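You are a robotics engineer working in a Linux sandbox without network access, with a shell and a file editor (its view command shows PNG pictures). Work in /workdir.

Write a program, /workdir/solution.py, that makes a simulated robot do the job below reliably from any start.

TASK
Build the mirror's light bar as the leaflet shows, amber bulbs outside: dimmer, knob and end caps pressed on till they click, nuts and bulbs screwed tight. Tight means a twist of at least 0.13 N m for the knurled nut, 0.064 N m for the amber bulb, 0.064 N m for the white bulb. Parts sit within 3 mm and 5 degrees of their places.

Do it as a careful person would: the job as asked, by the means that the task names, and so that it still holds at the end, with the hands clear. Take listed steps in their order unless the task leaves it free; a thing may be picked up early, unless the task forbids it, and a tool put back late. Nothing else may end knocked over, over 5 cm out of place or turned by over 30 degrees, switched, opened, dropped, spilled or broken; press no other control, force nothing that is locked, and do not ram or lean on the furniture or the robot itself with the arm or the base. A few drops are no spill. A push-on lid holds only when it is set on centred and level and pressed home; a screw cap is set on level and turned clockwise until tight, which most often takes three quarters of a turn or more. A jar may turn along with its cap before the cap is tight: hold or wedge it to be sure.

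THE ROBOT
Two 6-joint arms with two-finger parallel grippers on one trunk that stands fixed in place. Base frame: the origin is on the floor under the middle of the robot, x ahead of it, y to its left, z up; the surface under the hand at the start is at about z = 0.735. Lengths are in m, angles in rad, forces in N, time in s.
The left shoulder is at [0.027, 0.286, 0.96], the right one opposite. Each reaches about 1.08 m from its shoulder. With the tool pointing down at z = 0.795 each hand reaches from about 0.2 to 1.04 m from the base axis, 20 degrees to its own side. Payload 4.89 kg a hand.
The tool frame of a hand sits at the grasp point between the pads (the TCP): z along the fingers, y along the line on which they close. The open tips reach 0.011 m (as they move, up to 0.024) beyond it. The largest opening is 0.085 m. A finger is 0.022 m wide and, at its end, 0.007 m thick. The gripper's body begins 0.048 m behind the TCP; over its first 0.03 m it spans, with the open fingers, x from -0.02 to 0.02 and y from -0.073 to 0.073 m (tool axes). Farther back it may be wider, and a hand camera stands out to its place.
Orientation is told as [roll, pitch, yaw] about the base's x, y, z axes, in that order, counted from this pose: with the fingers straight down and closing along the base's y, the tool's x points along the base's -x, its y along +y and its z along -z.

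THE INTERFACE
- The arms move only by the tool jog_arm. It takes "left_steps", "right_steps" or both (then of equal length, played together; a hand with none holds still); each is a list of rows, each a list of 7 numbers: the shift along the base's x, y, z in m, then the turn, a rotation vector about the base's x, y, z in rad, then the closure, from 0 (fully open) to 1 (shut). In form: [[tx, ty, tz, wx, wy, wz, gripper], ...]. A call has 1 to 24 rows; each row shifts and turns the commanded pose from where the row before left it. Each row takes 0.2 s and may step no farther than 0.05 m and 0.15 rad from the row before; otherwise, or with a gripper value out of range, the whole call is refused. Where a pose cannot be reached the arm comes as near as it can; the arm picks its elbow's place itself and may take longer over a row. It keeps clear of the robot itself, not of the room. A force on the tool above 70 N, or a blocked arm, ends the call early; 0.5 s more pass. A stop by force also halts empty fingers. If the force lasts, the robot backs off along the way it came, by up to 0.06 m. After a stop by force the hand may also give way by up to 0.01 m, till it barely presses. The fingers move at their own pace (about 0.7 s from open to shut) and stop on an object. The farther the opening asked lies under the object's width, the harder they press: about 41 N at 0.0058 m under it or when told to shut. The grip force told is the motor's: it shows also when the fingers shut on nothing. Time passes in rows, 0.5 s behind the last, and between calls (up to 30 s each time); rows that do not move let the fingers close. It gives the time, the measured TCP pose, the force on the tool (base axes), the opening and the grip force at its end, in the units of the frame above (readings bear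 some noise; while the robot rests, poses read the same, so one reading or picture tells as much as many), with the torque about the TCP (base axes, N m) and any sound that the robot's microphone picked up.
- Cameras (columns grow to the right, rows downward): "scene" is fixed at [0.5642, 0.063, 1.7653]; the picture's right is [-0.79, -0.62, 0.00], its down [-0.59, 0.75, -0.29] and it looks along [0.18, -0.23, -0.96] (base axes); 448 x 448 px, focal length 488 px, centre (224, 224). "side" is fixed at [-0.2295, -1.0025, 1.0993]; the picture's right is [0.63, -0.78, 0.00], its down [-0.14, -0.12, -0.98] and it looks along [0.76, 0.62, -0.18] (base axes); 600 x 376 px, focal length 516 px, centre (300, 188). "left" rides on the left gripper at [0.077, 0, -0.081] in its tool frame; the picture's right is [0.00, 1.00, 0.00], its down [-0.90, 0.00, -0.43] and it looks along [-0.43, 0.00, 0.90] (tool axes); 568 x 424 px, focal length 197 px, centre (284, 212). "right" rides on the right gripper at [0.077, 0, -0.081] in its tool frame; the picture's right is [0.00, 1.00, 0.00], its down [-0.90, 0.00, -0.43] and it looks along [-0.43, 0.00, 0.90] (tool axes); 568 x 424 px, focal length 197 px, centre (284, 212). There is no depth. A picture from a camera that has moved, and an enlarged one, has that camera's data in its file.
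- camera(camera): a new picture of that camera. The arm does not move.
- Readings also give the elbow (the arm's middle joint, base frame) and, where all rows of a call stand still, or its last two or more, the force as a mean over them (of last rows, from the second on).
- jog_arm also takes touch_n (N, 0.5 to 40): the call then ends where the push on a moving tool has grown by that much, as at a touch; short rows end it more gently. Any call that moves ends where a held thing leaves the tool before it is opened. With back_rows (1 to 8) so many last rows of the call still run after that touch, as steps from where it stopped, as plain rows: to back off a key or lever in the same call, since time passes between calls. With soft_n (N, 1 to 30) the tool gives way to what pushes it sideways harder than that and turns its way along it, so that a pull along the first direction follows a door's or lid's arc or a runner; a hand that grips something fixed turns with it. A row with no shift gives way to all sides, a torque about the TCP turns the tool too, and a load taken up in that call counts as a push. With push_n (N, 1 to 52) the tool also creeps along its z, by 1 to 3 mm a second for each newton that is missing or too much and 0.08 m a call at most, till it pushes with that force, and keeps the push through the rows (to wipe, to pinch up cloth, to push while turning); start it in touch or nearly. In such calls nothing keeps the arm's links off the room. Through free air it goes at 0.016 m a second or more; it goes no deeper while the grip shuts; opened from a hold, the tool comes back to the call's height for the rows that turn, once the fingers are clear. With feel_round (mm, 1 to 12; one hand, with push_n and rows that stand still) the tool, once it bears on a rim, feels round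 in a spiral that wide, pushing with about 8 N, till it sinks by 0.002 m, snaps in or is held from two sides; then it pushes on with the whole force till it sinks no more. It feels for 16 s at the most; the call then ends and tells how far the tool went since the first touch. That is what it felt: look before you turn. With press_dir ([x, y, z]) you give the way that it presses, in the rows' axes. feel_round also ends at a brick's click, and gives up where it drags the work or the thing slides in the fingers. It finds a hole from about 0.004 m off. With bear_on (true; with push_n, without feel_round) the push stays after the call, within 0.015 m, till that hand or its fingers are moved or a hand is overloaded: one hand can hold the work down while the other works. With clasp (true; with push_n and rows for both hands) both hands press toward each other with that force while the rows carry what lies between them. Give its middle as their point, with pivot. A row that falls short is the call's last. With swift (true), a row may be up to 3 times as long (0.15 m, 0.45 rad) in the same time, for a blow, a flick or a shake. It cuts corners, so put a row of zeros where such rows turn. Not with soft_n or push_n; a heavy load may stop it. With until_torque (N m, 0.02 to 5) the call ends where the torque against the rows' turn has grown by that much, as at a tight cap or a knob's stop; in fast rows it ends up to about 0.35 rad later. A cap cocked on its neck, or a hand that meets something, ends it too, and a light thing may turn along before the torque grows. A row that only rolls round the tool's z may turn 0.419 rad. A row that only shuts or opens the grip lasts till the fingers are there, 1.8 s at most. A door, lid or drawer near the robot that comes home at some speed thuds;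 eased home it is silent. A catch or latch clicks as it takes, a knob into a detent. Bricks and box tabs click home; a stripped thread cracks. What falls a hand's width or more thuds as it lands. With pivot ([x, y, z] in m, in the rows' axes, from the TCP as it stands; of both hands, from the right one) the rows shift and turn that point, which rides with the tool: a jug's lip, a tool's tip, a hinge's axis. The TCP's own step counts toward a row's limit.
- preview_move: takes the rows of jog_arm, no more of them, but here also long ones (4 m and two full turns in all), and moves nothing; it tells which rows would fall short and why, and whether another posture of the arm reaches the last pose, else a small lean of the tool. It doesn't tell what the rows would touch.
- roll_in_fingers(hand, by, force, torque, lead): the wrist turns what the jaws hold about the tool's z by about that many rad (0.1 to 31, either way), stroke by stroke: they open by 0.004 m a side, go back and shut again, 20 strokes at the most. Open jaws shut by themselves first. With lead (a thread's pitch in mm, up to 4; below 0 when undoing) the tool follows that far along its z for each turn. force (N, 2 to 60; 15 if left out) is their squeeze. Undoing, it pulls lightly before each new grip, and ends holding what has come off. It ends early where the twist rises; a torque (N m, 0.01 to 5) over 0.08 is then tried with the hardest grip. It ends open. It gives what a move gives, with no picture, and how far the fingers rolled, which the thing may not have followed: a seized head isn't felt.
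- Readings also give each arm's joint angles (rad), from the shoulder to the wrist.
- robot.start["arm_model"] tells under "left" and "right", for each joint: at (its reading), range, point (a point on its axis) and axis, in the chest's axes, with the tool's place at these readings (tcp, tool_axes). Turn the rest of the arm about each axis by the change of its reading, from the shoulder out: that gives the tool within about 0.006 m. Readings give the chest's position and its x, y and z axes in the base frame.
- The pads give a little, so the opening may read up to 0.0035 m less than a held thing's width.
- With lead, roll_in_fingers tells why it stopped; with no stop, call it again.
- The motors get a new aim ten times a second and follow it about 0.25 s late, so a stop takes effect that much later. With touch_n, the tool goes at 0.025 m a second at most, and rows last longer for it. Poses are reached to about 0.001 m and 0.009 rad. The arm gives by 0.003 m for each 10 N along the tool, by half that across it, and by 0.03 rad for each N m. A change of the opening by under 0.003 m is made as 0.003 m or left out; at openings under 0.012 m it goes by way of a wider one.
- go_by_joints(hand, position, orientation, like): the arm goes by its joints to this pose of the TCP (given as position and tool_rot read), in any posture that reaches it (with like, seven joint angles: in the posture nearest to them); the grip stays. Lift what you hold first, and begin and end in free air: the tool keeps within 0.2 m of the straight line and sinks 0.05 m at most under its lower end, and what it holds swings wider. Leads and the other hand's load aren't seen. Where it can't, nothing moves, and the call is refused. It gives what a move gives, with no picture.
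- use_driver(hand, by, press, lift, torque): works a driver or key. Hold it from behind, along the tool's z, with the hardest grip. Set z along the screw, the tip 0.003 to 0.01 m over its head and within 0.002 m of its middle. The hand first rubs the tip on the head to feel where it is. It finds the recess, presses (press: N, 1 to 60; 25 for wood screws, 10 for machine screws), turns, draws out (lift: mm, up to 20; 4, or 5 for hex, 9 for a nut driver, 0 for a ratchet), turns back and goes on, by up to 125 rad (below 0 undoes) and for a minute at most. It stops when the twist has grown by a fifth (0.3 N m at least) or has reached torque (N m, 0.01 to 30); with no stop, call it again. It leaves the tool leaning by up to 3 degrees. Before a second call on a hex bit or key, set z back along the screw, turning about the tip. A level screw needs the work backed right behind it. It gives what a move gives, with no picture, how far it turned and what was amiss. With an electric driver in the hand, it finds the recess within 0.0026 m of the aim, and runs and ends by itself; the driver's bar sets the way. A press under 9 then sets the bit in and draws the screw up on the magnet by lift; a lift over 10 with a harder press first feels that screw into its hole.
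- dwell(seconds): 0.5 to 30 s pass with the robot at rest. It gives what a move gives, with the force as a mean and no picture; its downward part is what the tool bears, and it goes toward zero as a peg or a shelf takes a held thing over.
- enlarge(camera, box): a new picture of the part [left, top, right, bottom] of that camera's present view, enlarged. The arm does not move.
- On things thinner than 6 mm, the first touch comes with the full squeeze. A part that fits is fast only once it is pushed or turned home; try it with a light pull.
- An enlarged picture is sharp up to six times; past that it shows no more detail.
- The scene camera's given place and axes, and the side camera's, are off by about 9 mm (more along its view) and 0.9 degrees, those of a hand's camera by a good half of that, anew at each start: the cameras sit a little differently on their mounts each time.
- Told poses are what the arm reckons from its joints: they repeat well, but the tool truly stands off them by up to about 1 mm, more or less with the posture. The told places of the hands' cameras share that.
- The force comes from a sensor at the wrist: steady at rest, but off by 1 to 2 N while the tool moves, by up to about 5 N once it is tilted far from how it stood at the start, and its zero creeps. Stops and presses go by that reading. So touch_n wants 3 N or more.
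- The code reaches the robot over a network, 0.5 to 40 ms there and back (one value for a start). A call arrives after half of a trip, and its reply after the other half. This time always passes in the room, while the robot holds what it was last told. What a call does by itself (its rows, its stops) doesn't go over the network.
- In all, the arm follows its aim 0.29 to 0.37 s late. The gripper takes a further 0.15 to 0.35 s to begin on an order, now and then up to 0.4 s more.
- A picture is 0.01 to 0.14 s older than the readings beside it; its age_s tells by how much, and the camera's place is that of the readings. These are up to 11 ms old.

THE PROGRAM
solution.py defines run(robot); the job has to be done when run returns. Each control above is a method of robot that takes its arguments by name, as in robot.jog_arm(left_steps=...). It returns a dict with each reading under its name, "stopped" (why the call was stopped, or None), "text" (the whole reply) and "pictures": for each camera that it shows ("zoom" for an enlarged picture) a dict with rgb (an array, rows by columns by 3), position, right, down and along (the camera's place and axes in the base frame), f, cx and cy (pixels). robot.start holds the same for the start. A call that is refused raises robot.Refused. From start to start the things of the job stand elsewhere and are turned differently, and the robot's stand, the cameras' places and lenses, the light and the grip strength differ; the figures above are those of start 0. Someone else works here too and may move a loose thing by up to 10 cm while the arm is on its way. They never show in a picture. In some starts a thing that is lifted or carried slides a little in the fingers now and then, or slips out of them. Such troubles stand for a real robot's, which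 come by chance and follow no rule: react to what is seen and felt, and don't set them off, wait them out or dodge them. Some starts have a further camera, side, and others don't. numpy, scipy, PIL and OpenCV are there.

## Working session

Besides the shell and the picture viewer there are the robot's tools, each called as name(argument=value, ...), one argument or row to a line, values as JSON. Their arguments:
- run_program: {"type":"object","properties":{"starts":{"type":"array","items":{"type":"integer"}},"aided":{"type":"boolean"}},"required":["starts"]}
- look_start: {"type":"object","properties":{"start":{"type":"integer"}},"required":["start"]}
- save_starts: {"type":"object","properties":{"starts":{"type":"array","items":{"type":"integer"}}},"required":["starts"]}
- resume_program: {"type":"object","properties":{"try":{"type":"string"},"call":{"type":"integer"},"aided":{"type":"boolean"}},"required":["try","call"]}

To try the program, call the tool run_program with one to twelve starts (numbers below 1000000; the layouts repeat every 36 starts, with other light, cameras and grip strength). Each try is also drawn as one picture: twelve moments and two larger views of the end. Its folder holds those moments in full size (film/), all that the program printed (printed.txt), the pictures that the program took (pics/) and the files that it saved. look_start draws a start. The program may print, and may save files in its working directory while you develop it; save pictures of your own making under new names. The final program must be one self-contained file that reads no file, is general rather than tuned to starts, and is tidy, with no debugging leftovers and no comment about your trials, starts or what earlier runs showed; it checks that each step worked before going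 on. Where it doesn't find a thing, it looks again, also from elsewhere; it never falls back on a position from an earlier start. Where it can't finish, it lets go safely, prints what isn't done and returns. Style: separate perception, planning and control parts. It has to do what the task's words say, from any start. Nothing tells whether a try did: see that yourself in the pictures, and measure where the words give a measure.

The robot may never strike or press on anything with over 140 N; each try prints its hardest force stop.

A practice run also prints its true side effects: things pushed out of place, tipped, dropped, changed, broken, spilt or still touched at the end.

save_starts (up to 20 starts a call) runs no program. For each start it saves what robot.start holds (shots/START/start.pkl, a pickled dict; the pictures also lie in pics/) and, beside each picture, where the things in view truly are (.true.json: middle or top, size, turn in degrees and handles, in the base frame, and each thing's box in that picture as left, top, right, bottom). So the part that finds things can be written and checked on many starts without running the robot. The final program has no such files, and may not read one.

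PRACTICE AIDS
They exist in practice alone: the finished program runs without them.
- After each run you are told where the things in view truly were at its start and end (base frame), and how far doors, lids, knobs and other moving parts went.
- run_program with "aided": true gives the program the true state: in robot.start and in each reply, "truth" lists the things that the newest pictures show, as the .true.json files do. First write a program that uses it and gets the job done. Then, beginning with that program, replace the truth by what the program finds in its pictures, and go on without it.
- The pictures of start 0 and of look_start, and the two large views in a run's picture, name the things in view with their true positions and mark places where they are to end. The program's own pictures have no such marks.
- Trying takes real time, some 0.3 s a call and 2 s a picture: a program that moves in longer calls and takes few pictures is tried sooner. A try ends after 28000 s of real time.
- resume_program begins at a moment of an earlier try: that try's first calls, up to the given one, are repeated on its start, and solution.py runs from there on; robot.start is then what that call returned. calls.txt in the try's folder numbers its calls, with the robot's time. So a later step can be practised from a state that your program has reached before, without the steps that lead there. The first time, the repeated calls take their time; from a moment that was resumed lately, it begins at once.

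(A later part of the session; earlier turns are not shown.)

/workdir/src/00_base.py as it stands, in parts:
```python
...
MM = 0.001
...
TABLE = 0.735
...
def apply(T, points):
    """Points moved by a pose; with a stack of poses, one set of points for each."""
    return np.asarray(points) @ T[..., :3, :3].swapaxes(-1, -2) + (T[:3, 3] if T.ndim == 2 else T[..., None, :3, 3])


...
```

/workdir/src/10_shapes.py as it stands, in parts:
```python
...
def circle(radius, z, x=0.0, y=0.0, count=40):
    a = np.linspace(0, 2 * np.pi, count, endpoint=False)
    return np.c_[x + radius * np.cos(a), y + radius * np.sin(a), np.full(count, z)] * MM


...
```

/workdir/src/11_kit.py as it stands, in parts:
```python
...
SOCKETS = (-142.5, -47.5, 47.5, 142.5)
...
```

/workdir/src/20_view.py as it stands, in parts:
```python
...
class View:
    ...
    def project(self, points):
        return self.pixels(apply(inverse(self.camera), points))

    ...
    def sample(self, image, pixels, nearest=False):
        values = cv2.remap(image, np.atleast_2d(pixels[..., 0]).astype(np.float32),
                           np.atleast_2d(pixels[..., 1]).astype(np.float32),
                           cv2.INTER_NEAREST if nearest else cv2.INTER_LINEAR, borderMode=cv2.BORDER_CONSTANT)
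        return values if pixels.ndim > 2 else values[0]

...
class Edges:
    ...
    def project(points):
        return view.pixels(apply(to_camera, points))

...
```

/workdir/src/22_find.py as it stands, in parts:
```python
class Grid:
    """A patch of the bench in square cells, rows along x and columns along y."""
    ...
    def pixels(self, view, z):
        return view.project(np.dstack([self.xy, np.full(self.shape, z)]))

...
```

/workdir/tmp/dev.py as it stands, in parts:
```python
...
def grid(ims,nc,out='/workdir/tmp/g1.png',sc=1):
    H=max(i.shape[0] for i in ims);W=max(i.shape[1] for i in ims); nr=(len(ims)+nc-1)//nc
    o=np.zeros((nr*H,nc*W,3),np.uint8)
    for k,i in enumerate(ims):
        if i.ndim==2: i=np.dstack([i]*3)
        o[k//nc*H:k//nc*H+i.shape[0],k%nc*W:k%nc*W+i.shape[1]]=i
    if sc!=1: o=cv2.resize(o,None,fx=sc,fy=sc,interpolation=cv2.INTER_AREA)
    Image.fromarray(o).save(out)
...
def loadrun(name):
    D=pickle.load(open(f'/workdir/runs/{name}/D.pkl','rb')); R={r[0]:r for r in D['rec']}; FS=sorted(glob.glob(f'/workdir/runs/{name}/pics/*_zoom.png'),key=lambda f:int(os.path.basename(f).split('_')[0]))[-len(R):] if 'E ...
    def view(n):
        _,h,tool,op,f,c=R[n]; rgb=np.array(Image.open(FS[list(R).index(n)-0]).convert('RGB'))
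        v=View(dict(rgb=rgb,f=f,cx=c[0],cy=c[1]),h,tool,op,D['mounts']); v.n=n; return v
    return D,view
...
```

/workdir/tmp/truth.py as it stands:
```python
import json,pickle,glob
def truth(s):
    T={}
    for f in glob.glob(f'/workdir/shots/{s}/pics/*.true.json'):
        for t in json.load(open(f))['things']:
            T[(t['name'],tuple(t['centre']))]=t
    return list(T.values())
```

```bash
cd /workdir; cat src/70_lookout.py src/80_fitter.py src/90_main.py
```

```text
# Where the hands look over the bench from: x, y and the tool's tilt.
STATIONS = {"right": [(0.65, -0.28, 0), (0.65, -0.56, 0), (0.70, -0.80, 0), (0.84, -0.52, -0.15), (0.82, -0.24, -0.15)],
            "left": [(0.65, 0.0, 0), (0.65, 0.28, 0), (0.72, 0.48, 0), (0.84, 0.26, -0.15), (0.80, 0.0, -0.15)]}


class Lookout:
    """Moves the hands' cameras about and keeps the scene up to date."""

    def __init__(self, hands, scene):
        self.hands, self.scene = hands, scene
        self.surveys = 0
        self.calibrated = False

    def space(self, without=()):
        return Space(self.scene.heights(without))

    def look_from(self, hand, tool, space):
        for other in self.hands.values():
            if other is not hand:
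                other.park(space)
        hand.travel(tool, space)
        return hand.look()

    def look_at(self, hand, targets, near, space):
        return self.look_from(hand, vantage(hand.arm, space, near, hand.body, hand.screens, targets), space)

    def wide_views(self, space):
        """Pictures of the whole bench; each survey takes them from other places."""
        shift = np.array([(0, 0, 0), (-0.05, 0.07, -0.02), (0.04, -0.07, 0.02)][self.surveys % 3])
        for name, hand in self.hands.items():
            for x, y, tilt in STATIONS[name]:
                station = pose(shift + (x, y, 1.04), tool_axes(0, tilt))
                yield self.look_from(hand, raised(hand.arm, station, station[2, 3]), space)

    def rail_views(self, rail, space):
        """Closer pictures of the rail, with the cameras turned in several ways."""
        for hand in reversed(self.hands.values()):
            for along, axes in ((0.07, tool_axes(1.5)), (0.1, tool_axes(0)), (0.07, tool_axes(-1.5)),
                                (0.05, turn(-hand.side * 0.4 * EX) @ tool_axes(0, -0.2))):
                tool = viewpoint(hand.arm, space, apply(rail, (hand.side * along, 0, 0.04)), [axes], 0.25)
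                if tool is not None:
                    yield self.look_from(hand, tool, space)

    def calibrate(self, views, rail):
        """Find how the cameras sit on the hands, from the rail, the cover and the rack. Gives the rail's pose."""
        long_parts = [Thing("rail", rail)]
        for name in self.hands:
            own = [view for view in views if view.hand == name]
            long_parts[0].pose = aim_camera(own, long_parts[0].pose)
            calibrate(own, long_parts, (4, 3, 2, 1.5))
        long_parts += filter(None, (find_long_part(views, kind, long_parts[0].solids()) for kind in ("cover", "rack")))
        if calibrate(views, long_parts, (3, 2, 1.5, 1.2)) < 0.6:
            views[0].mounts.update(dict.fromkeys(HANDS, CAMERA_ON_TOOL))
            raise Setback("the cameras' pictures do not agree")
        self.calibrated = True
        return long_parts[0].pose

    def survey(self, wanted):
        """Look over the whole bench for the rail, the wanted parts (a list of kinds) and all that is in the way."""
        scene, space = self.scene, self.space()
        for hand in self.hands.values():
            hand.set_opening(FULL_OPENING)
        views = list(self.wide_views(space))
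        self.surveys += 1
        rail = scene.rail if self.calibrated and self.follow_rail(views) else find_rail(views, scene.rail_shape)
        if rail is None:
            raise Setback("the rail is not to be seen")
        views += self.rail_views(rail, space)
        scene.rail = rail if self.calibrated else self.calibrate(views, rail)
        self.follow_rail(views)
        scene.loose = []
        for kind in ["cover"] * ("cover" in wanted) + ["rack"]:
            scene.loose += filter(None, [find_long_part(views, kind, scene.solids())])
        scene.loose += find_parts(views, [kind for kind in wanted if kind != "cover"], scene.things())
        scene.clutter, scene.firm = map_bench(views, scene.solids())

    def follow_rail(self, views, screens=()):
        """Refit the rail near its last pose. Gives whether it was found there."""
        scene = self.scene
        others = [solid for thing in scene.loose for solid in thing.solids()] + list(screens)
        place, fit = fit_on_bench(views, scene.rail_shape, flat(scene.rail[:2, 3], heading(scene.rail[:, 0])),
                                  (4, 2.5, 1.5, 1.2), (0.004, 0.004, 0.0005, 1e-5, 1e-5, 0.03), others)
        if fit.support > 0.5 and fit.count > 40:
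            scene.rail = place
        return scene.rail is place

    def confirm(self, hand, thing, tool):
        """Look at a loose part from near the place where it is to be gripped, and refit its pose."""
        others = self.scene.solids([thing])
        view = self.look_at(hand, thing.points[::max(len(thing.points) // 30, 1)], tool, self.space())
        if thing.kind == "cover":
            place, fit = fit_on_bench([view], thing.shape, thing.pose, (5, 3, 2, 1.2), others=others)
            seen = Thing(thing.kind, place, fit.support * (fit.count > 40))
        else:
            seen = refit_part([view], thing, others)
        if seen.merit < 0.25:
            raise Setback(f"the {thing.kind} is not where it was")
        thing.pose = right_way_up([view], seen, others)

    def sight_seat(self, hand, seat, tool):
        """From near a tool pose over a seat, refit the rail and the part in the hand."""
        targets = np.vstack([circle(12, SOCKET_TOP + 4, x, count=6) for x in SOCKETS if abs(x - seat.x) < 60])
        if seat.kind == "cap":
            targets = np.vstack([targets, lattice((seat.x,), (-28, -17, 17, 28), (BASE_TOP + 2, COVER_TOP))])
        view = self.look_at(hand, apply(self.scene.rail, targets), tool, self.space())
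        self.follow_held(hand, view)
        if not self.follow_rail([view], [solid.moved(view.tool, PLAIN) for solid in hand.move.thing.shape.at(hand.held)]):
            raise Setback("the rail is not where it was")

    def follow_held(self, hand, view):
        held, fit = fit_held(view, hand.move.thing.kind, hand.held)
        if "bulb" in hand.move.thing.kind and fit.support > 0.5 or fit.support > 0.5 and gap(held, hand.held) > 0.002:
            hand.held = held

    def check_seat(self, hand, seat, on_rail):
        """Look whether a part sits at its seat, if need be from several sides, and enter it as built."""
        scene, views = self.scene, []
        part = Thing(seat.kind, scene.rail @ on_rail)
        space = Space(scene.heights(added=[part]))
        for near in (hand.tool, *(pose(hand.tool[:3, 3], tool_axes(yaw)) for yaw in (0, 1.5, -1.5))):
            views.append(self.look_at(hand, part.points[::max(len(part.points) // 30, 1)], near, space))
            self.follow_rail(views, part.solids(PLAIN))
            seen = find_on_axis(views, seat.kind, scene.rail @ on_rail, seat.fitting.entry * MM, scene.solids())
            if seen.merit > 0.55 and gap(seen.pose, scene.rail @ on_rail) < 0.003:
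                scene.built.append(Thing(seat.kind, on_rail))
                return
        raise Setback(f"{seat} is not seen in its place")


class Fitter:
    """Carries out the planned moves."""

    def __init__(self, hands, scene, lookout):
        self.hands, self.scene, self.lookout = hands, scene, lookout
        self.arms = {name: hand.arm for name, hand in hands.items()}

    def carry_out(self, move):
        """Gives whether the move filled its seat. It is left undone if a closer look calls for another plan."""
        hand, thing = self.hands[move.hand], move.thing
        planned = thing.pose
        hand.set_opening(move.opening)
        self.lookout.confirm(hand, thing, planned @ move.grasp)
        if gap(planned, thing.pose) > 0.003 or np.linalg.norm(turn_vector(thing.pose @ inverse(planned))) > 0.15:
            return False
        self.reach_for(hand, move, self.lookout.space())
        if move.pulled:
            self.pull(hand, move)
            return False
        hand.grip(move, inverse(hand.tool) @ thing.pose)
        self.scene.loose.remove(thing)
        hand.rise(HOVER)
        if move.seat:
            self.fit(hand, move)
        else:
            self.set_down(hand, move.goal)
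        return bool(move.seat)

    def reach_for(self, hand, move, space):
        """Bring the open fingers down around a part."""
        tool = move.thing.pose @ move.grasp
        hand.travel(shifted(tool, (0.025 if move.pulled else HOVER) * way_out(tool)), space)
        if hand.feel_to(tool) and gap(hand.tool, tool) > 0.002:
            raise Setback(f"something keeps the fingers from the {move.thing.kind}")

    def pull(self, hand, move):
        stop = hand.line(move.goal @ move.grasp, 0.005, touch_n=20)
        hand.rise(0.025)
        move.thing.pose = move.goal
        if stop:
            raise Setback(f"the {move.thing.kind} is stuck on the bench")

    def set_down(self, hand, goal):
        move, tool = hand.move, goal @ inverse(hand.held)
        hand.travel(shifted(tool, HOVER * UP), self.lookout.space())
        self.lookout.follow_held(hand, hand.look())
        tool = goal @ inverse(hand.held)
        hand.line(shifted(tool, 0.015 * UP))
        hand.feel_to(shifted(tool, -0.004 * UP))
        if hand.tool[2, 3] - tool[2, 3] > 0.004:
            raise Setback(f"the place for the {move.thing.kind} is taken")
        self.scene.loose.append(Thing(move.thing.kind, goal))
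        hand.release(move.width + 0.007)
        hand.rise(HOVER)

    def fit(self, hand, move):
        seat, fitting = move.seat, move.seat.fitting
        on_rail = inverse(self.scene.rail) @ move.goal
        for attempt in range(3):
            over = shifted(self.scene.rail @ on_rail @ inverse(hand.held), (self.top_of_way(seat) + 0.012) * UP)
            self.lookout.sight_seat(hand, seat, over)
            if self.insert(hand, seat, self.scene.rail @ on_rail):
                break
            hand.rise(self.top_of_way(seat) + 0.012)
        else:
            raise Setback(f"{seat} does not go on")
        if fitting.lead:
            hand = self.screw(hand, seat)
        hand.release(max(move.width + 0.007, hand.asked))
        hand.rise(HOVER)
        self.lookout.check_seat(hand, seat, on_rail)

    @staticmethod
    def top_of_way(seat):
        """How far above its seat a part is clear of the rail's fittings."""
        return (COVER_HEIGHT if seat.kind == "cap" else seat.fitting.entry) * MM

    def insert(self, hand, seat, goal):
        """Lower the held part onto its seat, or onto its thread. Gives whether it got there."""
        fitting, tool, link = seat.fitting, goal @ inverse(hand.held), hand.link

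        def short():
            return (hand.tool[2, 3] - tool[2, 3]) / MM - fitting.thread

        aside = 0.002 * outward(self.scene.rail, seat) * (seat.kind == "cap")  # clear of the cover's end
        hand.travel(shifted(tool, (self.top_of_way(seat) + 0.012) * UP + aside), self.lookout.space())
        hand.line(shifted(tool, (self.top_of_way(seat) + 0.004) * UP + aside))
        if seat.kind == "cap":
            hand.feel_to(shifted(tool, (fitting.entry + 6) * MM * UP + aside))
            hand.line(shifted(tool, (fitting.entry + 4) * MM * UP))
        link.clicked = False
        hand.feel_to(shifted(tool, (fitting.thread - 3) * MM * UP))
        force = 26 if fitting.clicks else 8
        if fitting.clicks or short() > 3:
            hand.push(force)
        if short() > 3 and not link.clicked:
            hand.push(force, feel_round=3 if fitting.clicks else 5)
            hand.push(force)
        if fitting.clicks and not link.clicked and short() < fitting.entry - 1:
            hand.push(44)
        return link.clicked or short() < (1.5 if fitting.clicks else 3)

    def screw(self, hand, seat):
        """Screw a part tight, with a new grip if the hand is not on its axis. Gives the hand that did it."""
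        tool, part = hand.tool, Thing(seat.kind, shifted(self.scene.rail @ seat.pose, seat.fitting.thread * MM * UP))
        if angle_between(tool[:3, 2], -UP) > 2 * DEG or np.hypot(*hand.held[:2, 3]) > 0.0015:
            hand.release(hand.move.width + 0.007)
            hand.rise(HOVER)
            move = screwing_grip(self.arms, self.lookout.space(), part)
            space = Space(self.scene.heights(added=[part]))
            if move.hand != hand.name:
                hand.park(space)
            hand = self.hands[move.hand]
            hand.set_opening(move.opening)
            self.reach_for(hand, move, space)
            hand.grip(move, inverse(hand.tool) @ part.pose)
        hand.screw(seat.fitting)
        return hand

    def clear_hands(self):
        """Put down what a hand still holds, and take both hands out of the way."""
        for hand in self.hands.values():
            if hand.move:
                hand.rise(HOVER)
                self.put_away(hand)
            elif hand.tool[2, 3] < TABLE + 0.16:
                hand.release(hand.opening + 0.01)
                hand.rise(HOVER)

    def put_away(self, hand):
        move = replace(hand.move, grasp=inverse(hand.held))
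        planner = Planner(self.arms, self.scene, move.thing)
        spots = planner.spots(hand.tool[:2, 3])
        for up in (next_ups(move.thing)[-1], next_ups(move.thing)[0]):
            for found in planner.to_bench([move], up, spots):
                return self.set_down(hand, found.goal)
        raise Setback(f"there is no place to put down the {move.thing.kind}")


# ======================================================================================================================
# THE JOB
# ======================================================================================================================

MOST_SETBACKS = 8
MOST_MOVES = 30


class Job:
    def __init__(self, robot):
        link = Link(robot)
        self.hands, self.scene = {name: Hand(link, name) for name in HANDS}, Scene()
        self.lookout = Lookout(self.hands, self.scene)
        self.fitter = Fitter(self.hands, self.scene, self.lookout)
        self.open_seats = [seat for step in LEAFLET for seat in step]
        self.in_doubt = True

    def advance(self, seats, setbacks):
        """Make one move toward filling some seats."""
        if self.in_doubt:
            self.fitter.clear_hands()
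            self.lookout.survey([seat.kind for seat in self.open_seats])
        self.in_doubt = True
        move = next_move(self.fitter.arms, self.scene, seats, setbacks)
        if move is None:
            raise Setback(f"no way is found to bring {seats[0]}")
        if self.fitter.carry_out(move):
            self.open_seats.remove(move.seat)
        self.in_doubt = False

    def do_step(self, step):
        """Fill the seats of one of the leaflet's steps. Gives whether that worked."""
        setbacks = 0
        for _ in range(MOST_MOVES):
            seats = [seat for seat in step if seat in self.open_seats]
            if not seats or setbacks > MOST_SETBACKS:
                break
            try:
                self.advance(seats, setbacks)
            except Setback as setback:
                print(f"Setback: {setback}.")
                setbacks += 1
        return not any(seat in self.open_seats for seat in step)

    def finish(self):
        try:
            self.fitter.clear_hands()
            for hand in self.hands.values():
                hand.park(self.lookout.space())
        except Setback as setback:
            print(f"Setback: {setback}.")


def run(robot):
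    job = Job(robot)
    all(job.do_step(step) for step in LEAFLET)
    job.finish()
    print("Not done: " + ", ".join(map(str, job.open_seats)) + "." if job.open_seats else "The light bar is built.")
```

```bash
cd /workdir; cat tmp/trace.py tmp/sum.sh tmp/lg.sh tmp/v.py; cat tmp/dev.py; ls runs | tail -20
```

```text
import pickle, time
np.set_printoptions(precision=2,suppress=True,linewidth=170)
LOG=open('log.txt','w'); T0=time.time(); NC=[0]; REC=[]; JOB=[None]
def log(*a): print(f'[{NC[0]}]',*a,file=LOG,flush=True)
def _wrap(cls,name,before=None,after=None):
    f=getattr(cls,name) if not isinstance(cls,dict) else cls[name]
    def g(*a,**k):
        if before: before(*a,**k)
        r=f(*a,**k)
        if after: after(r,*a,**k)
        return r
    if isinstance(cls,dict): cls[name]=g
    else: setattr(cls,name,g)
def d6(A,B): return np.r_[(A[:3,3]-B[:3,3])/MM,turn_vector(A@inverse(B))/DEG].round(1)
def _mv(r,link,control,**k):
    NC[0]+=1; rep=link.reply; h=k.get('hand') or ('left' if 'left_steps' in k else 'right')
    opt={a:b for a,b in k.items() if 'steps' not in a and a not in('hand','press_dir')}
    if r or opt or rep.get('heard'):
        log('   ',h[0],opt,'z',round((rep[h+'_position'][2]-TABLE)/MM,1),'F',np.round(rep[h+'_wrist_force'],1),'op',rep[h+'_opening'],rep.get('heard') or '',(r or '').replace('the force on the tool changed by as much as was asked','TOUCH').split('): ')[-1].split(';')[0],*[f'{a}={b}' for a,b in rep.items() if not a.startswith(('left','right','chest')) and a not in('t','text','stopped','pictures','heard','truth')])
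_wrap(Link,'move',after=_mv)
def _lk(v,hand,*a,**k):
    NC[0]+=1; v.n=NC[0]; REC.append((v.n,v.hand,v.tool,v.opening,v.f,v.centre+.5))
_wrap(Hand,'look',after=_lk)
G=globals(); EV=[]
def _fh(r,view,kind,held):
    log('  held',kind,'fit',np.r_[r[1].x[:3]/MM,r[1].x[3:]/DEG].round(1),f'sup {r[1].support:.2f} n {r[1].count}','spread',np.r_[r[1].spread[:3]/MM,r[1].spread[3:]/DEG].round(1)); EV.append(('held',view.n,kind,held))
_wrap(G,'fit_held',after=_fh)
LASTFIT=[None]
_wrap(G,'fit_on_bench',after=lambda r,*a,**k: LASTFIT.__setitem__(0,r[1]))
def _fr(r,lo,views,screens=()):
    f=LASTFIT[0]; log('  rail',r,(f.x[:3]/MM).round(1),round(f.x[5]/DEG,2),f'sup {f.support:.2f} n {f.count}',(f.spread[:2]/MM).round(2)); EV.append(('rail',views[-1].n,lo.scene.rail,[(t.kind,t.pose) for t in lo.scene.built]))
_wrap(Lookout,'follow_rail',after=_fr)
INS=[False]
def _rp(r,views,guess,*a,**k):
    if len(views)==1: log('  part',guess.kind,d6(r.pose,guess.pose),f'merit {r.merit:.2f} sup {LASTFIT[0] and LASTFIT[0].support:.2f}'); EV.append(('part',views[0].n,guess.kind,guess.pose,r.pose))
_wrap(G,'refit_part',after=_rp)
_wrap(G,'find_on_axis',after=lambda r,views,kind,place,*a: log('  seated?',d6(r.pose,place),f'{r.merit:.2f}'))
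def _co(f,m):
    tl=lambda T:f'{angle_between(T[:3,2],-UP)/DEG:.0f}'
    log(f'MOVE {time.time()-T0:.0f}s {m.thing.kind} {m.hand} at {m.thing.middle[:2].round(3).tolist()} tilt {tl(m.thing.pose@m.grasp)},{tl(m.goal@m.grasp)} cost {m.cost:.1f} ->',m.seat or ('pull' if m.pulled else m.goal[:2,3].round(3).tolist()))
_wrap(Fitter,'carry_out',before=_co)
_wrap(Hand,'grip',before=lambda h,m,held: log('  grip err',d6(h.tool,m.thing.pose@m.grasp)),after=lambda r,h,m,held: log('  opening',round((h.opening-m.width)/MM,1),'force',h.reading('grasp_force')))
def _ft(r,h,goal): log('    feel err',d6(h.tool,goal))
_wrap(Hand,'feel_to',after=_ft)
_wrap(Hand,'push',after=lambda r,h,*a,**k: log('    eased z',round((h.tool[2,3]-TABLE)/MM,1),h.reading('wrist_force').round(1)))
_wrap(Fitter,'insert',after=lambda r,f,h,seat,goal: log('  inserted',r,d6(h.tool@h.held,goal)))
def _sv(r,lo,wanted):
    sc=lo.scene; log(f'SURVEY {time.time()-T0:.0f}s',sc.rail[:2,3].round(4).tolist(),round(heading(sc.rail[:,0])/DEG,1),len(wanted),len(sc.loose)-1,' '.join(f'{t.kind[:3]}:{t.merit:.2f}' for t in sc.loose))
_wrap(Lookout,'survey',after=_sv)
def _dump():
    j=JOB[0]; pickle.dump(dict(rec=REC,ev=EV,mounts=j.hands['left'].link.mounts,states=STATES),open('D.pkl','wb'))
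STATES={}
def _adv(j,seats,setbacks):
    sc=j.scene; JOB[0]=j
    if not any(h.move for h in j.hands.values()):
        STATES[NC[0]]=dict(rail=sc.rail,built=[(t.kind,t.pose) for t in sc.built],loose=[(t.kind,t.pose) for t in sc.loose],maps=MAPS(sc),open=[(s.kind,s.x) for s in j.open_seats],asked={n:h.asked for n,h in j.hands.items()},doubt=j.in_doubt)
    _dump()
import zlib
_MC={}
def MAPS(sc):
    if id(sc.firm) not in _MC: _MC[id(sc.firm)]=(sc.firm,zlib.compress(pickle.dumps((sc.clutter,sc.firm))))
    return _MC[id(sc.firm)][1]
_wrap(Job,'advance',before=_adv)
_S=Setback.__init__
def _si(self,*a): _S(self,*a); log('SETBACK',*a)
Setback.__init__=_si
_run=run
def run(robot):
    if RESUME:
        st=pickle.loads(zlib.decompress(bytes.fromhex(RESUME))); robot.start.setdefault('arm_model',st['start']['arm_model']); robot.start.setdefault('chest position',st['start']['chest position']); NC[0]=st['n']
        def init(r,j,robot):
            sc=j.scene; sc.rail=st['rail']; sc.built=[Thing(*a) for a in st['built']]; sc.loose=[Thing(*a) for a in st['loose']]; sc.clutter,sc.firm=pickle.loads(zlib.decompress(st['maps']))
            j.open_seats=[s for s in j.open_seats if (s.kind,s.x) in st['open']]; j.in_doubt=st['doubt']; j.lookout.calibrated=True
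            for n,h in j.hands.items(): h.asked=st['asked'][n]
            h.link.mounts.update(st['mounts'])
        _wrap(Job,'__init__',after=init)
    try: _run(robot)
    finally:
        if JOB[0]: _dump()
        log(f'END {time.time()-T0:.0f}s')
#!/bin/bash
# anomalies only
for d in /workdir/runs/$1_start*; do n=$(basename $d); echo "== $n"; /workdir/tmp/lg.sh $n | grep -E "SETBACK|SURVEY|END|inserted False|feel_round|pop|thud|crack|rail False|push_n': (44|8)|{} " | cut -c1-${2:-130}; done
#!/bin/bash
# lg.sh run [from] [to]
sed -e "s/{'touch_n': 4.0}/t/" -e "s/{'by'.*}/roll/" -e 's/  */ /g' -e 's/-0\. /0 /g' -e 's/\[ /[/g' /workdir/runs/$1/log.txt | awk -F'[][]' -v a=${2:-0} -v b=${3:-99999} '$2>=a && $2<=b' | cut -c1-190
exec(open('/workdir/tmp/dev.py').read())
D,view=loadrun(sys.argv[1]); ns=list(map(int,sys.argv[2:]))
grid([overlay(D,view(n)) for n in ns],3 if len(ns)>4 else 2,sc=0.85 if len(ns)>4 else 1)
import glob,json,pickle,sys,os
from PIL import Image
for _f in sorted(glob.glob('/workdir/src/[0-8]*.py')): exec(compile(open(_f).read(),_f,'exec'))
np.set_printoptions(precision=4,suppress=True,linewidth=170)
TOOL_DOWN=np.diag([-1.,1,-1])
def toolof(st,h): return pose(st[h+'_position'],Rotation.from_euler('xyz',st[h+'_tool_rot']).as_matrix()@TOOL_DOWN)
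def loadpic(f):
    p=json.load(open(f[:-4]+'.json')); p['rgb']=np.array(Image.open(f).convert('RGB')); return p
def camtool(p): return pose(p['position'],Rotation.from_matrix(np.array([p['right'],p['down'],p['along']]).T).as_matrix())@inverse(CAMERA_ON_TOOL)
def draw(view,items,scale=1,img=None,col=(255,0,255)):
    im=cv2.resize(view.rgb,None,fx=scale,fy=scale,interpolation=cv2.INTER_CUBIC) if img is None else img
    for shape,T in items:
        tc=inverse(view.camera)@T
        P,n,t=visible_outline(view,shape,tc,[])
        for q in view.pixels(apply(tc,P)):
            q=np.round((q+0.5)*scale-0.5).astype(int)
            if 0<=q[0]<im.shape[1] and 0<=q[1]<im.shape[0]: im[q[1],q[0]]=col
    return im
def grid(ims,nc,out='/workdir/tmp/g1.png',sc=1):
    H=max(i.shape[0] for i in ims);W=max(i.shape[1] for i in ims); nr=(len(ims)+nc-1)//nc
    o=np.zeros((nr*H,nc*W,3),np.uint8)
    for k,i in enumerate(ims):
        if i.ndim==2: i=np.dstack([i]*3)
        o[k//nc*H:k//nc*H+i.shape[0],k%nc*W:k%nc*W+i.shape[1]]=i
    if sc!=1: o=cv2.resize(o,None,fx=sc,fy=sc,interpolation=cv2.INTER_AREA)
    Image.fromarray(o).save(out)
sys.path.insert(0,'/workdir/tmp')
from truth import truth
import time
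def load(s,run='020'):
    D=pickle.load(open(f'/workdir/runs/{run}_start{s}/D.pkl','rb'))
    return [View(p,h,tool,op,D['mounts']) for t,h,tool,op,p in D['views']],D['rail']
SET=(0,5,9,10,12,15,16,21,26,32,33,34)
def mosaic(views,z,G=None):
    G=G or BENCH
    st=[]
    for v in views:
        px=G.pixels(v,TABLE+z); im=v.sample(v.smooth,px); m=v.sample(v.clear,px,nearest=True)>0
        im[~m]=np.nan; st.append(im)
    import warnings
    with warnings.catch_warnings():
        warnings.simplefilter('ignore'); return np.nan_to_num(np.nanmedian(st,0)).astype(np.uint8)
def load2(s):
    views,_=load(s); m,k=pickle.load(open('/workdir/tmp/cal.pkl','rb'))[s]; views[0].mounts.update(m)
    return views,[Thing(*a) for a in k]
NAMES={'dimmer':'dimmer module','cap':'end cap','nut':'knurled nut','knob':'dimmer knob','sleeve':'lamp sleeve','rosette':'brass rosette','cover':'steel cover'}
WANT=['dimmer']+['nut','cap','amber bulb','white bulb']*2+['knob']+['rosette','sleeve']*4
def load3(s):
    views,known=load2(s); F=pickle.load(open('/workdir/tmp/found.pkl','rb'))[s]
    sc=Scene(); sc.rail=known[0].pose; sc.loose=known[1:]+[Thing(*a) for a in F]
    return views,sc
def showmap(sc,H=None):
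    H=sc.heights() if H is None else H
    im=cv2.applyColorMap(np.clip(np.sqrt(H/0.18)*255,0,255).astype(np.uint8),cv2.COLORMAP_TURBO)[...,::-1].copy()
    im[(H==0)&sc.firm]=(200,200,200); im[(H==0)&~sc.firm]=(90,90,90)
    return im[::-1,::-1].copy()
def loadrun(name):
    D=pickle.load(open(f'/workdir/runs/{name}/D.pkl','rb')); R={r[0]:r for r in D['rec']}; FS=sorted(glob.glob(f'/workdir/runs/{name}/pics/*_zoom.png'),key=lambda f:int(os.path.basename(f).split('_')[0]))[-len(R):] if 'END' in open(f'/workdir/runs/{name}/log.txt').read()[-30:] else None
    def view(n):
        _,h,tool,op,f,c=R[n]; rgb=np.array(Image.open(FS[list(R).index(n)-0]).convert('RGB'))
        v=View(dict(rgb=rgb,f=f,cx=c[0],cy=c[1]),h,tool,op,D['mounts']); v.n=n; return v
    return D,view
def overlay(D,v):
    im=v.rgb.copy()
    for e in D['ev']:
        if e[1]!=v.n: continue
        if e[0]=='rail':
            sc=Scene(); sc.rail=e[2]; sc.built=[Thing(*a) for a in e[3]]; im=draw(v,[(sc.rail_shape,sc.rail)],img=im)
        if e[0]=='held': im=draw(v,[(SHAPES[e[2]],v.tool@e[3])],img=im,col=(0,255,0))
        if e[0]=='part': im=draw(v,[(SHAPES[e[2]],e[4])],img=im,col=(0,255,255))
    cv2.putText(im,str(v.n),(3,14),0,0.5,(255,0,0),2); return im
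019_start5
019_start7
019_start9
020_start0
020_start10
020_start12
020_start15
020_start16
020_start21
020_start26
020_start32
020_start33
020_start34
020_start5
020_start9
021_start0
022_start1
022_start2
022_start3
022_start4
```

```bash
cd /workdir; tmp/sum.sh 022; for s in 1 2 3 4; do echo "== $s"; tmp/lg.sh 022_start$s | grep -E "rail (True|False)" | awk '{print $1,$(NF-4),$(NF-2)}' | tr '\n' ';' | cut -c1-1500; echo; done
```

```text
== 022_start1
[40] SURVEY 144s [0.8049, -0.1601] 90.0 19 19 cov:0.89 rac:0.98 kno:0.99 sle:0.97 cap:0.95 cap:0.95 sle:0.91 sle:0.90 nut:0.89 nut
[69] SETBACK the dimmer is not where it was
[111] SURVEY 251s [0.8051, -0.1602] 90.0 19 19 cov:0.86 rac:0.98 kno:0.98 sle:0.97 sle:0.96 whi:0.92 nut:0.91 cap:0.90 sle:0.90 ca
[257] rail False [3.9 0.9 0.1] -1.04 sup 0.34 n 27 [1.57 0.25]
[257] SETBACK the rail is not where it was
[306] SURVEY 694s [0.8051, -0.1598] 89.7 14 14 rac:0.99 cap:0.97 sle:0.94 whi:0.92 whi:0.90 sle:0.89 sle:0.84 sle:0.76 amb:0.74 am
[353] rail False [0 0 -0.] -0.04 sup 0.95 n 40 [2.08 0.35]
[408] SETBACK the rosette is not where it was
[451] SURVEY 866s [0.8054, -0.1595] 89.7 9 9 rac:0.98 sle:0.97 whi:0.89 sle:0.88 sle:0.86 whi:0.81 sle:0.76 amb:0.73 amb:0.72 ros:
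[659] END 1404s
== 022_start2
[40] SURVEY 144s [0.7663, -0.1694] 93.7 19 19 cov:0.93 rac:0.93 kno:0.98 sle:0.95 cap:0.92 sle:0.90 sle:0.89 nut:0.88 whi:0.87 cap
[85] r {'push_n': 8} z 43.9 F [-1.9 0.9 6. ] op 0.058 
[86] r {'push_n': 8} z 43.9 F [-2. 0.8 5.8] op 0.058 
[87] r {'push_n': 8} z 43.9 F [-2.1 0.8 6.1] op 0.058 
[89] r {'push_n': 8, 'feel_round': 5} z 43.1 F [-3. 0.6 6.2] op 0.058 the right tool went since the first touch=[0.0018, 0.0054, -
[91] r {'push_n': 8} z 43.1 F [-2.9 2.8 5.5] op 0.058 
[92] r {'push_n': 8} z 43.1 F [-3.9 0.4 5.7] op 0.058 
[93] r {'push_n': 8} z 43.1 F [-3.6 0.2 5.6] op 0.058 
[94] inserted False [3. 4.9 3.4 -0.1 0 0. ]
[113] rail False [0.8 -0.5 0 ] 1.14 sup 0.50 n 72 [0.28 0.22]
[113] SETBACK the rail is not where it was
[160] SURVEY 337s [0.7696, -0.1653] 93.4 17 17 rac:0.93 kno:0.98 sle:0.93 cap:0.92 nut:0.89 sle:0.87 cap:0.87 whi:0.87 whi:0.86 nu
[250] rail False [0.5 0.5 0. ] -0.12 sup 0.71 n 29 [2.37 0.44]
[301] r {} z 106.3 F [-0.2 -0.7 0. ] op 0.0387 the held thing left the tool stopped in row 8 (right hand)=the held thing left the 
[301] SETBACK the rosette is not between the fingers
[345] SURVEY 773s [0.7698, -0.1674] 93.2 12 12 rac:0.90 sle:0.90 whi:0.90 sle:0.88 sle:0.82 whi:0.79 sle:0.77 ros:0.72 ros:0.69 ro
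[370] l {} z 129.5 F [0.4 0.4 -0.3] op 0.038 the held thing left the tool stopped in row 15 (left hand)=the held thing left the to
[370] SETBACK the rosette is not between the fingers
[415] SURVEY 869s [0.77, -0.1672] 93.2 11 10 rac:0.92 sle:0.90 sle:0.87 sle:0.86 whi:0.85 sle:0.82 whi:0.79 ros:0.77 ros:0.74 amb:
[448] SETBACK no way is found to bring the rosette at +142 mm
[451] END 908s
== 022_start3
[40] SURVEY 142s [0.7333, -0.2892] 91.2 19 19 cov:0.93 rac:0.95 sle:0.98 sle:0.98 sle:0.96 cap:0.95 sle:0.92 nut:0.80 amb:0.80 kno
[201] rail False [-4.7 1. 0. ] 1.17 sup 0.44 n 37 [1.1 0.22]
[201] SETBACK the rail is not where it was
[248] SURVEY 574s [0.7312, -0.2902] 91.0 13 13 rac:0.95 sle:0.99 sle:0.98 sle:0.94 cap:0.94 whi:0.91 whi:0.81 ros:0.79 ros:0.79 ro
[257] rail False [-3.1 1.6 0. ] 0.81 sup 0.36 n 30 [1.68 0.22]
[257] SETBACK the rail is not where it was
[305] SURVEY 656s [0.7313, -0.2901] 91.0 13 12 rac:0.93 sle:0.98 sle:0.97 sle:0.95 cap:0.93 sle:0.87 amb:0.82 ros:0.78 ros:0.73 wh
[314] rail False [2.8 1.9 0.1] -0.79 sup 0.37 n 31 [1.29 0.21]
[314] SETBACK the rail is not where it was
[322] END 678s
== 022_start4
[40] SURVEY 139s [0.7052, -0.2099] 90.0 19 19 cov:0.95 rac:0.88 kno:0.96 cap:0.94 sle:0.94 whi:0.89 dim:0.83 sle:0.82 amb:0.80 nut
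[134] r {'push_n': 8} z 73.2 F [-1.8 -0.6 7.1] op 0.0186 
[180] r {'push_n': 44} z 65.0 F [-10.3 -1. 44.4] op 0.0232 snap 
[225] rail False [-5.8 0.9 0.1] 1.85 sup 0.45 n 39 [0.99 0.22]
[225] SETBACK the rail is not where it was
[272] SURVEY 630s [0.7042, -0.2086] 89.3 13 13 rac:0.91 whi:0.93 sle:0.91 cap:0.88 sle:0.84 amb:0.82 ros:0.75 whi:0.74 ros:0.73 ro
[355] r {'push_n': 8} z 65.4 F [-1.8 -0.9 6.1] op 0.046 
[356] r {'push_n': 8} z 65.4 F [-2.4 -1.1 8.2] op 0.046 
[436] rail False [-0.1 1. 0.1] -0.14 sup 0.41 n 21 [2.58 0.75]
[436] SETBACK the rail is not where it was
[487] SURVEY 874s [0.7048, -0.2085] 89.3 4 4 rac:0.82 whi:0.90 amb:0.79 whi:0.72 amb:0.66
[498] rail False [-0.1 1.2 0.1] 0.09 sup 0.68 n 34 [0.34 0.7 ]
[498] SETBACK the rail is not where it was
[547] SURVEY 946s [0.7048, -0.2085] 89.4 4 4 rac:0.86 whi:0.74 amb:0.72 whi:0.71 amb:0.71
[576] SETBACK the white bulb at -48 mm is not seen in its place
[577] END 1059s
== 1
[40] 0.89 6299;[93] 0.80 1888;[111] 0.87 5948;[120] 0.83 343;[131] 0.95 542;[140] 0.93 359;[147] 0.69 51;[156] 0.74 118;[165] 0.90 190;[174] 0.92 305;[183] 0.93 319;[222] 0.74 99;[233] 0.77 103;[235] 0.87 462;[257] 0.34 27;[288] 0.75 1103;[306] 0.81 2969;[315] 0.81 63;[329] 0.72 68;[339] 0.93 119;[353] 0.95 40;[365] 0.89 204;[372] 0.92 287;[381] 0.86 262;[388] 0.93 321;[397] 0.87 181;[404] 0.95 241;[433] 0.89 1477;[451] 0.86 3390;[460] 0.92 213;[467] 0.88 257;[469] 0.91 674;[478] 0.93 287;[485] 0.95 262;[495] 0.59 85;[502] 0.70 119;[511] 0.97 399;[518] 0.97 386;[527] 0.92 326;[534] 0.96 320;[544] 0.96 197;[561] 0.90 135;[571] 0.94 188;[585] 0.97 324;[587] 0.99 637;[589] 0.96 678;[600] 0.74 63;[617] 0.69 178;[644] 0.71 207;[658] 0.83 212;

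== 2
[40] 0.87 6441;[62] 0.85 338;[72] 0.94 519;[81] 0.90 434;[97] 0.91 428;[104] 0.83 78;[113] 0.50 72;[142] 0.69 852;[160] 0.75 2103;[169] 0.83 219;[178] 0.82 209;[187] 0.85 310;[196] 0.84 217;[237] 0.91 117;[250] 0.71 29;[260] 0.54 47;[273] 0.68 59;[282] 0.87 356;[293] 0.85 331;[327] n [0.09;[345] 0.75 2672;[354] 0.74 75;[361] 0.86 187;[397] n [0.08;[415] 0.76 2890;[424] 0.70 81;[431] 0.84 191;[441] 0.82 255;[448] 0.81 210;

== 3
[40] 0.90 6358;[64] 0.87 366;[74] 0.95 539;[83] 0.90 434;[90] n [0.29;[99] 0.92 188;[114] n [0.57;[123] 0.80 55;[138] 0.65 43;[160] 0.93 77;[172] 0.58 56;[182] 0.80 150;[192] 0.88 258;[201] 0.44 37;[230] 0.88 1316;[248] 0.85 3222;[257] 0.36 30;[287] 0.81 1083;[305] 0.84 3027;[314] 0.37 31;

== 4
[40] 0.85 5993;[75] 0.80 330;[86] 0.95 536;[95] 0.92 426;[102] 0.58 45;[112] 0.69 111;[121] 0.94 216;[130] 0.75 223;[141] 0.90 285;[150] 0.87 74;[163] 0.55 51;[172] 0.62 136;[187] 0.64 75;[225] 0.45 39;[254] n [0.08;[272] 0.77 2739;[281] 0.51 44;[293] 0.76 70;[303] 0.80 82;[310] 0.73 91;[319] 0.78 167;[326] 0.86 210;[335] 0.82 84;[342] 0.78 111;[351] 0.93 225;[361] 0.90 250;[370] n [0.21;[377] 0.95 228;[386] 0.90 277;[393] 0.96 268;[403] 0.74 70;[410] 0.71 58;[419] 0.92 271;[426] n [0.11;[436] 0.41 21;[469] 0.90 844;[487] 0.91 2316;[498] n [0.34;[529] 0.80 1015;[547] 0.86 2474;[556] 0.86 130;[570] 0.98 327;[572] 0.96 637;[574] 0.95 679;[576] 0.95 731;
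```

```bash
cd /workdir; python3 tmp/v.py 022_start3 201 257 314 && cp tmp/g1.png tmp/g2.png; python3 tmp/v.py 022_start4 225 436 498 576
```

```text
(no output)
```

View /workdir/tmp/g2.png

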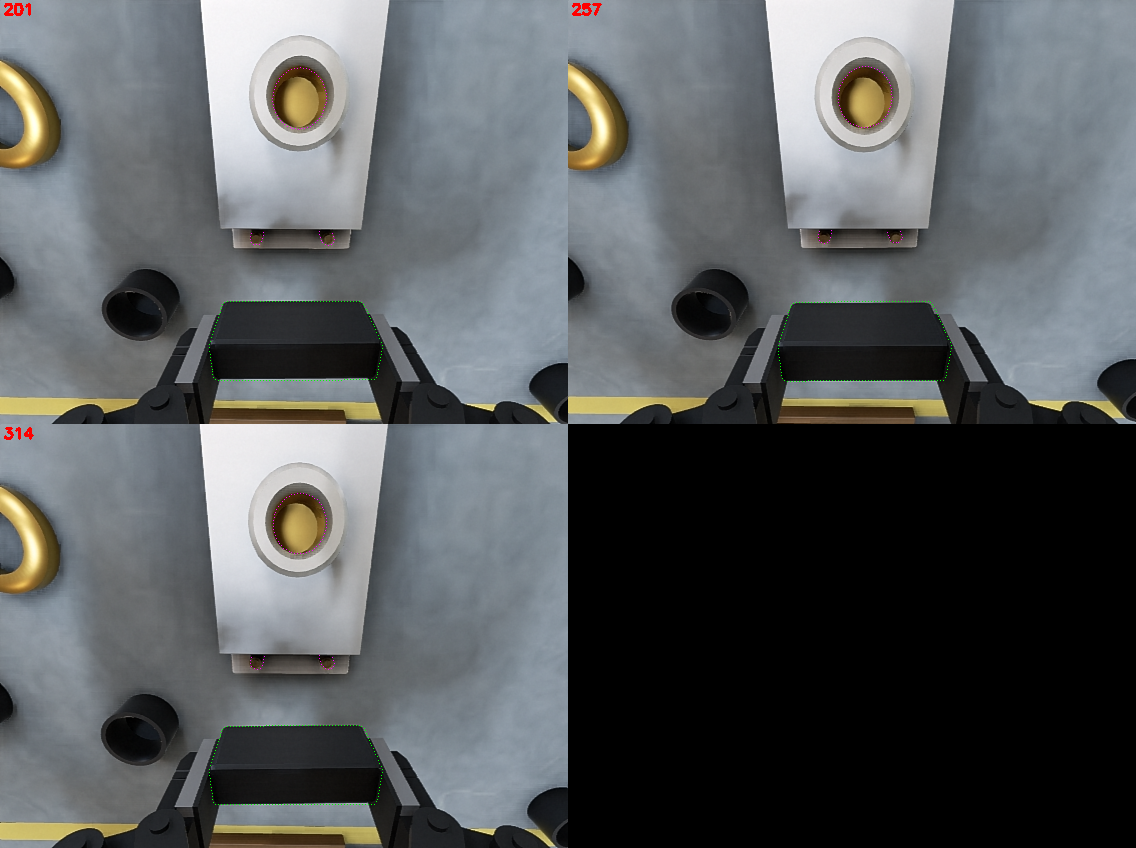

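View /workdir/tmp/g1.png

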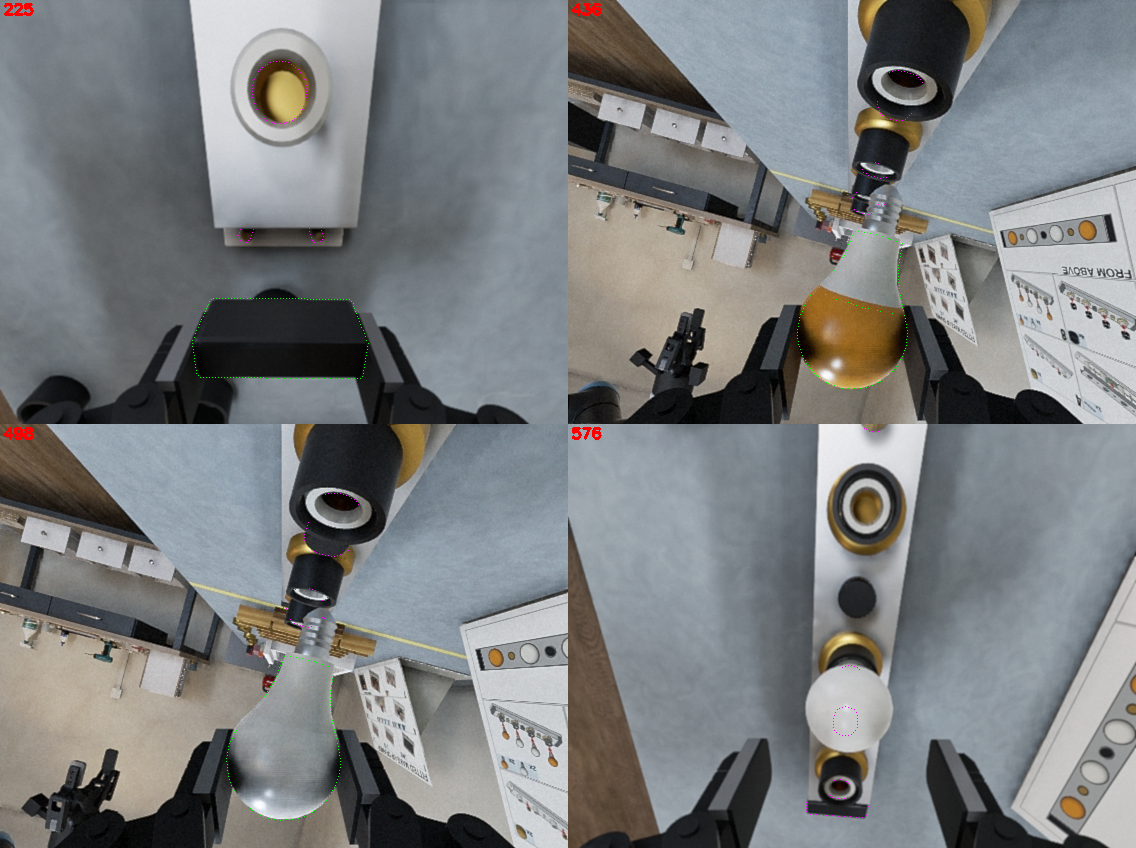

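```bash
cd /workdir; cat > tmp/k1.py <<'E'
exec(open('/workdir/tmp/dev.py').read())
ims=[]
for run,n,x in (('022_start3',201,142.5),('022_start4',225,142.5),('022_start4',576,47.5),('022_start2',113,-47.5)):
    D,view=loadrun(run); v=view(n)
    e=[e for e in D['ev'] if e[1]==n and e[0]=='rail'][-1]
    rail=e[2]
    best=min(SOCKETS,key=lambda x:np.linalg.norm(v.project(apply(rail,(x*MM,0,.07)))-(284,110)))
    c=apply(rail,(best*MM,0,.07))
    for z in (70,65):
        G=Grid(c-0.026,c+0.026,0.0002)
        im=v.sample(v.rgb,G.pixels(v,TABLE+z*MM)).copy()
        for r in (7.3,8.25,11.5,13.5):
            for p in circle(r,0,count=24):
                q=np.round((c[:2]+p[:2]-G.low)/G.cell).astype(int); im[q[0],q[1]]=(255,0,255)
        ims.append(im)
grid(ims,4)
E
python3 tmp/k1.py; tmp/lg.sh 022_start4 548 580
```

```text
[550] part white bulb [-0.2 0.6 0. 0. 0 0.8] merit 0.52 sup 0.74
[552] r t z 29.8 F [-0.2 1.1 1. ] op 0.0585 
[552] feel err [-0.6 -0.1 0.1 0 0.3 0 ]
[552] grip err [-0.6 -0.1 0.1 0 0.3 0 ]
[553] opening -1.1 force 25.1
[556] held white bulb fit [1.9 0. -1.1 0.9 -0.1 0 ] sup 0.67 n 98 spread [0.5 0.2 0.4 3.5 2.6 3.2]
[556] rail True [-0.4 0.1 0.3] 0.21 sup 0.86 n 130 [0.27 0.25]
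[559] r t z 125.8 F [1.5 -1.3 -1.3] op 0.0429 TOUCH stopped in row 5 (right hand)=the force on the tool changed by as much as was asked; the commanded pose now lies on the row's line, as far
[559] feel err [0 0. 4.7 0.1 -0.1 0. ]
[559] inserted True [0 0. 10.1 0.1 -0.1 0. ]
[564] r t z 127.3 F [0.7 -0.2 0.2] op 0.0581 
[564] feel err [-0.3 -0.6 0.5 0 0.2 0.1]
[564] grip err [-0.3 -0.6 0.5 0 0.2 0.1]
[565] opening -0.3 force 36.1
[566] r roll z 122.7 F [0.7 0. -0.1] op 0.0638 fingers rolled=18.326 strokes=7
[567] r roll z 123.4 F [0.8 -0.2 0.1] op 0.0638 the twist at the wrist rose to the torque asked for fingers rolled=0.332 strokes=2
[570] rail True [0.2 -0.6 -0.2] -0.3 sup 0.98 n 327 [0.1 0.17]
[570] seated? [-2.6 -0.3 5.8 0 0.1 0. ] 0.87
[572] rail True [0 0.2 -0.4] -0.01 sup 0.96 n 637 [0.08 0.13]
[572] seated? [-2.5 -0.3 5.8 0 0.1 0 ] 0.83
[574] rail True [0 0. -0.4] -0.0 sup 0.95 n 679 [0.07 0.12]
[574] seated? [-0.7 -0.2 3.5 0 0.1 0 ] 0.72
[576] rail True [0 0. -0.3] -0.0 sup 0.95 n 731 [0.07 0.12]
[576] seated? [-0.6 -0.2 3.3 0 0.1 0 ] 0.69
[576] SETBACK the white bulb at -48 mm is not seen in its place
[577] END 1059s
```

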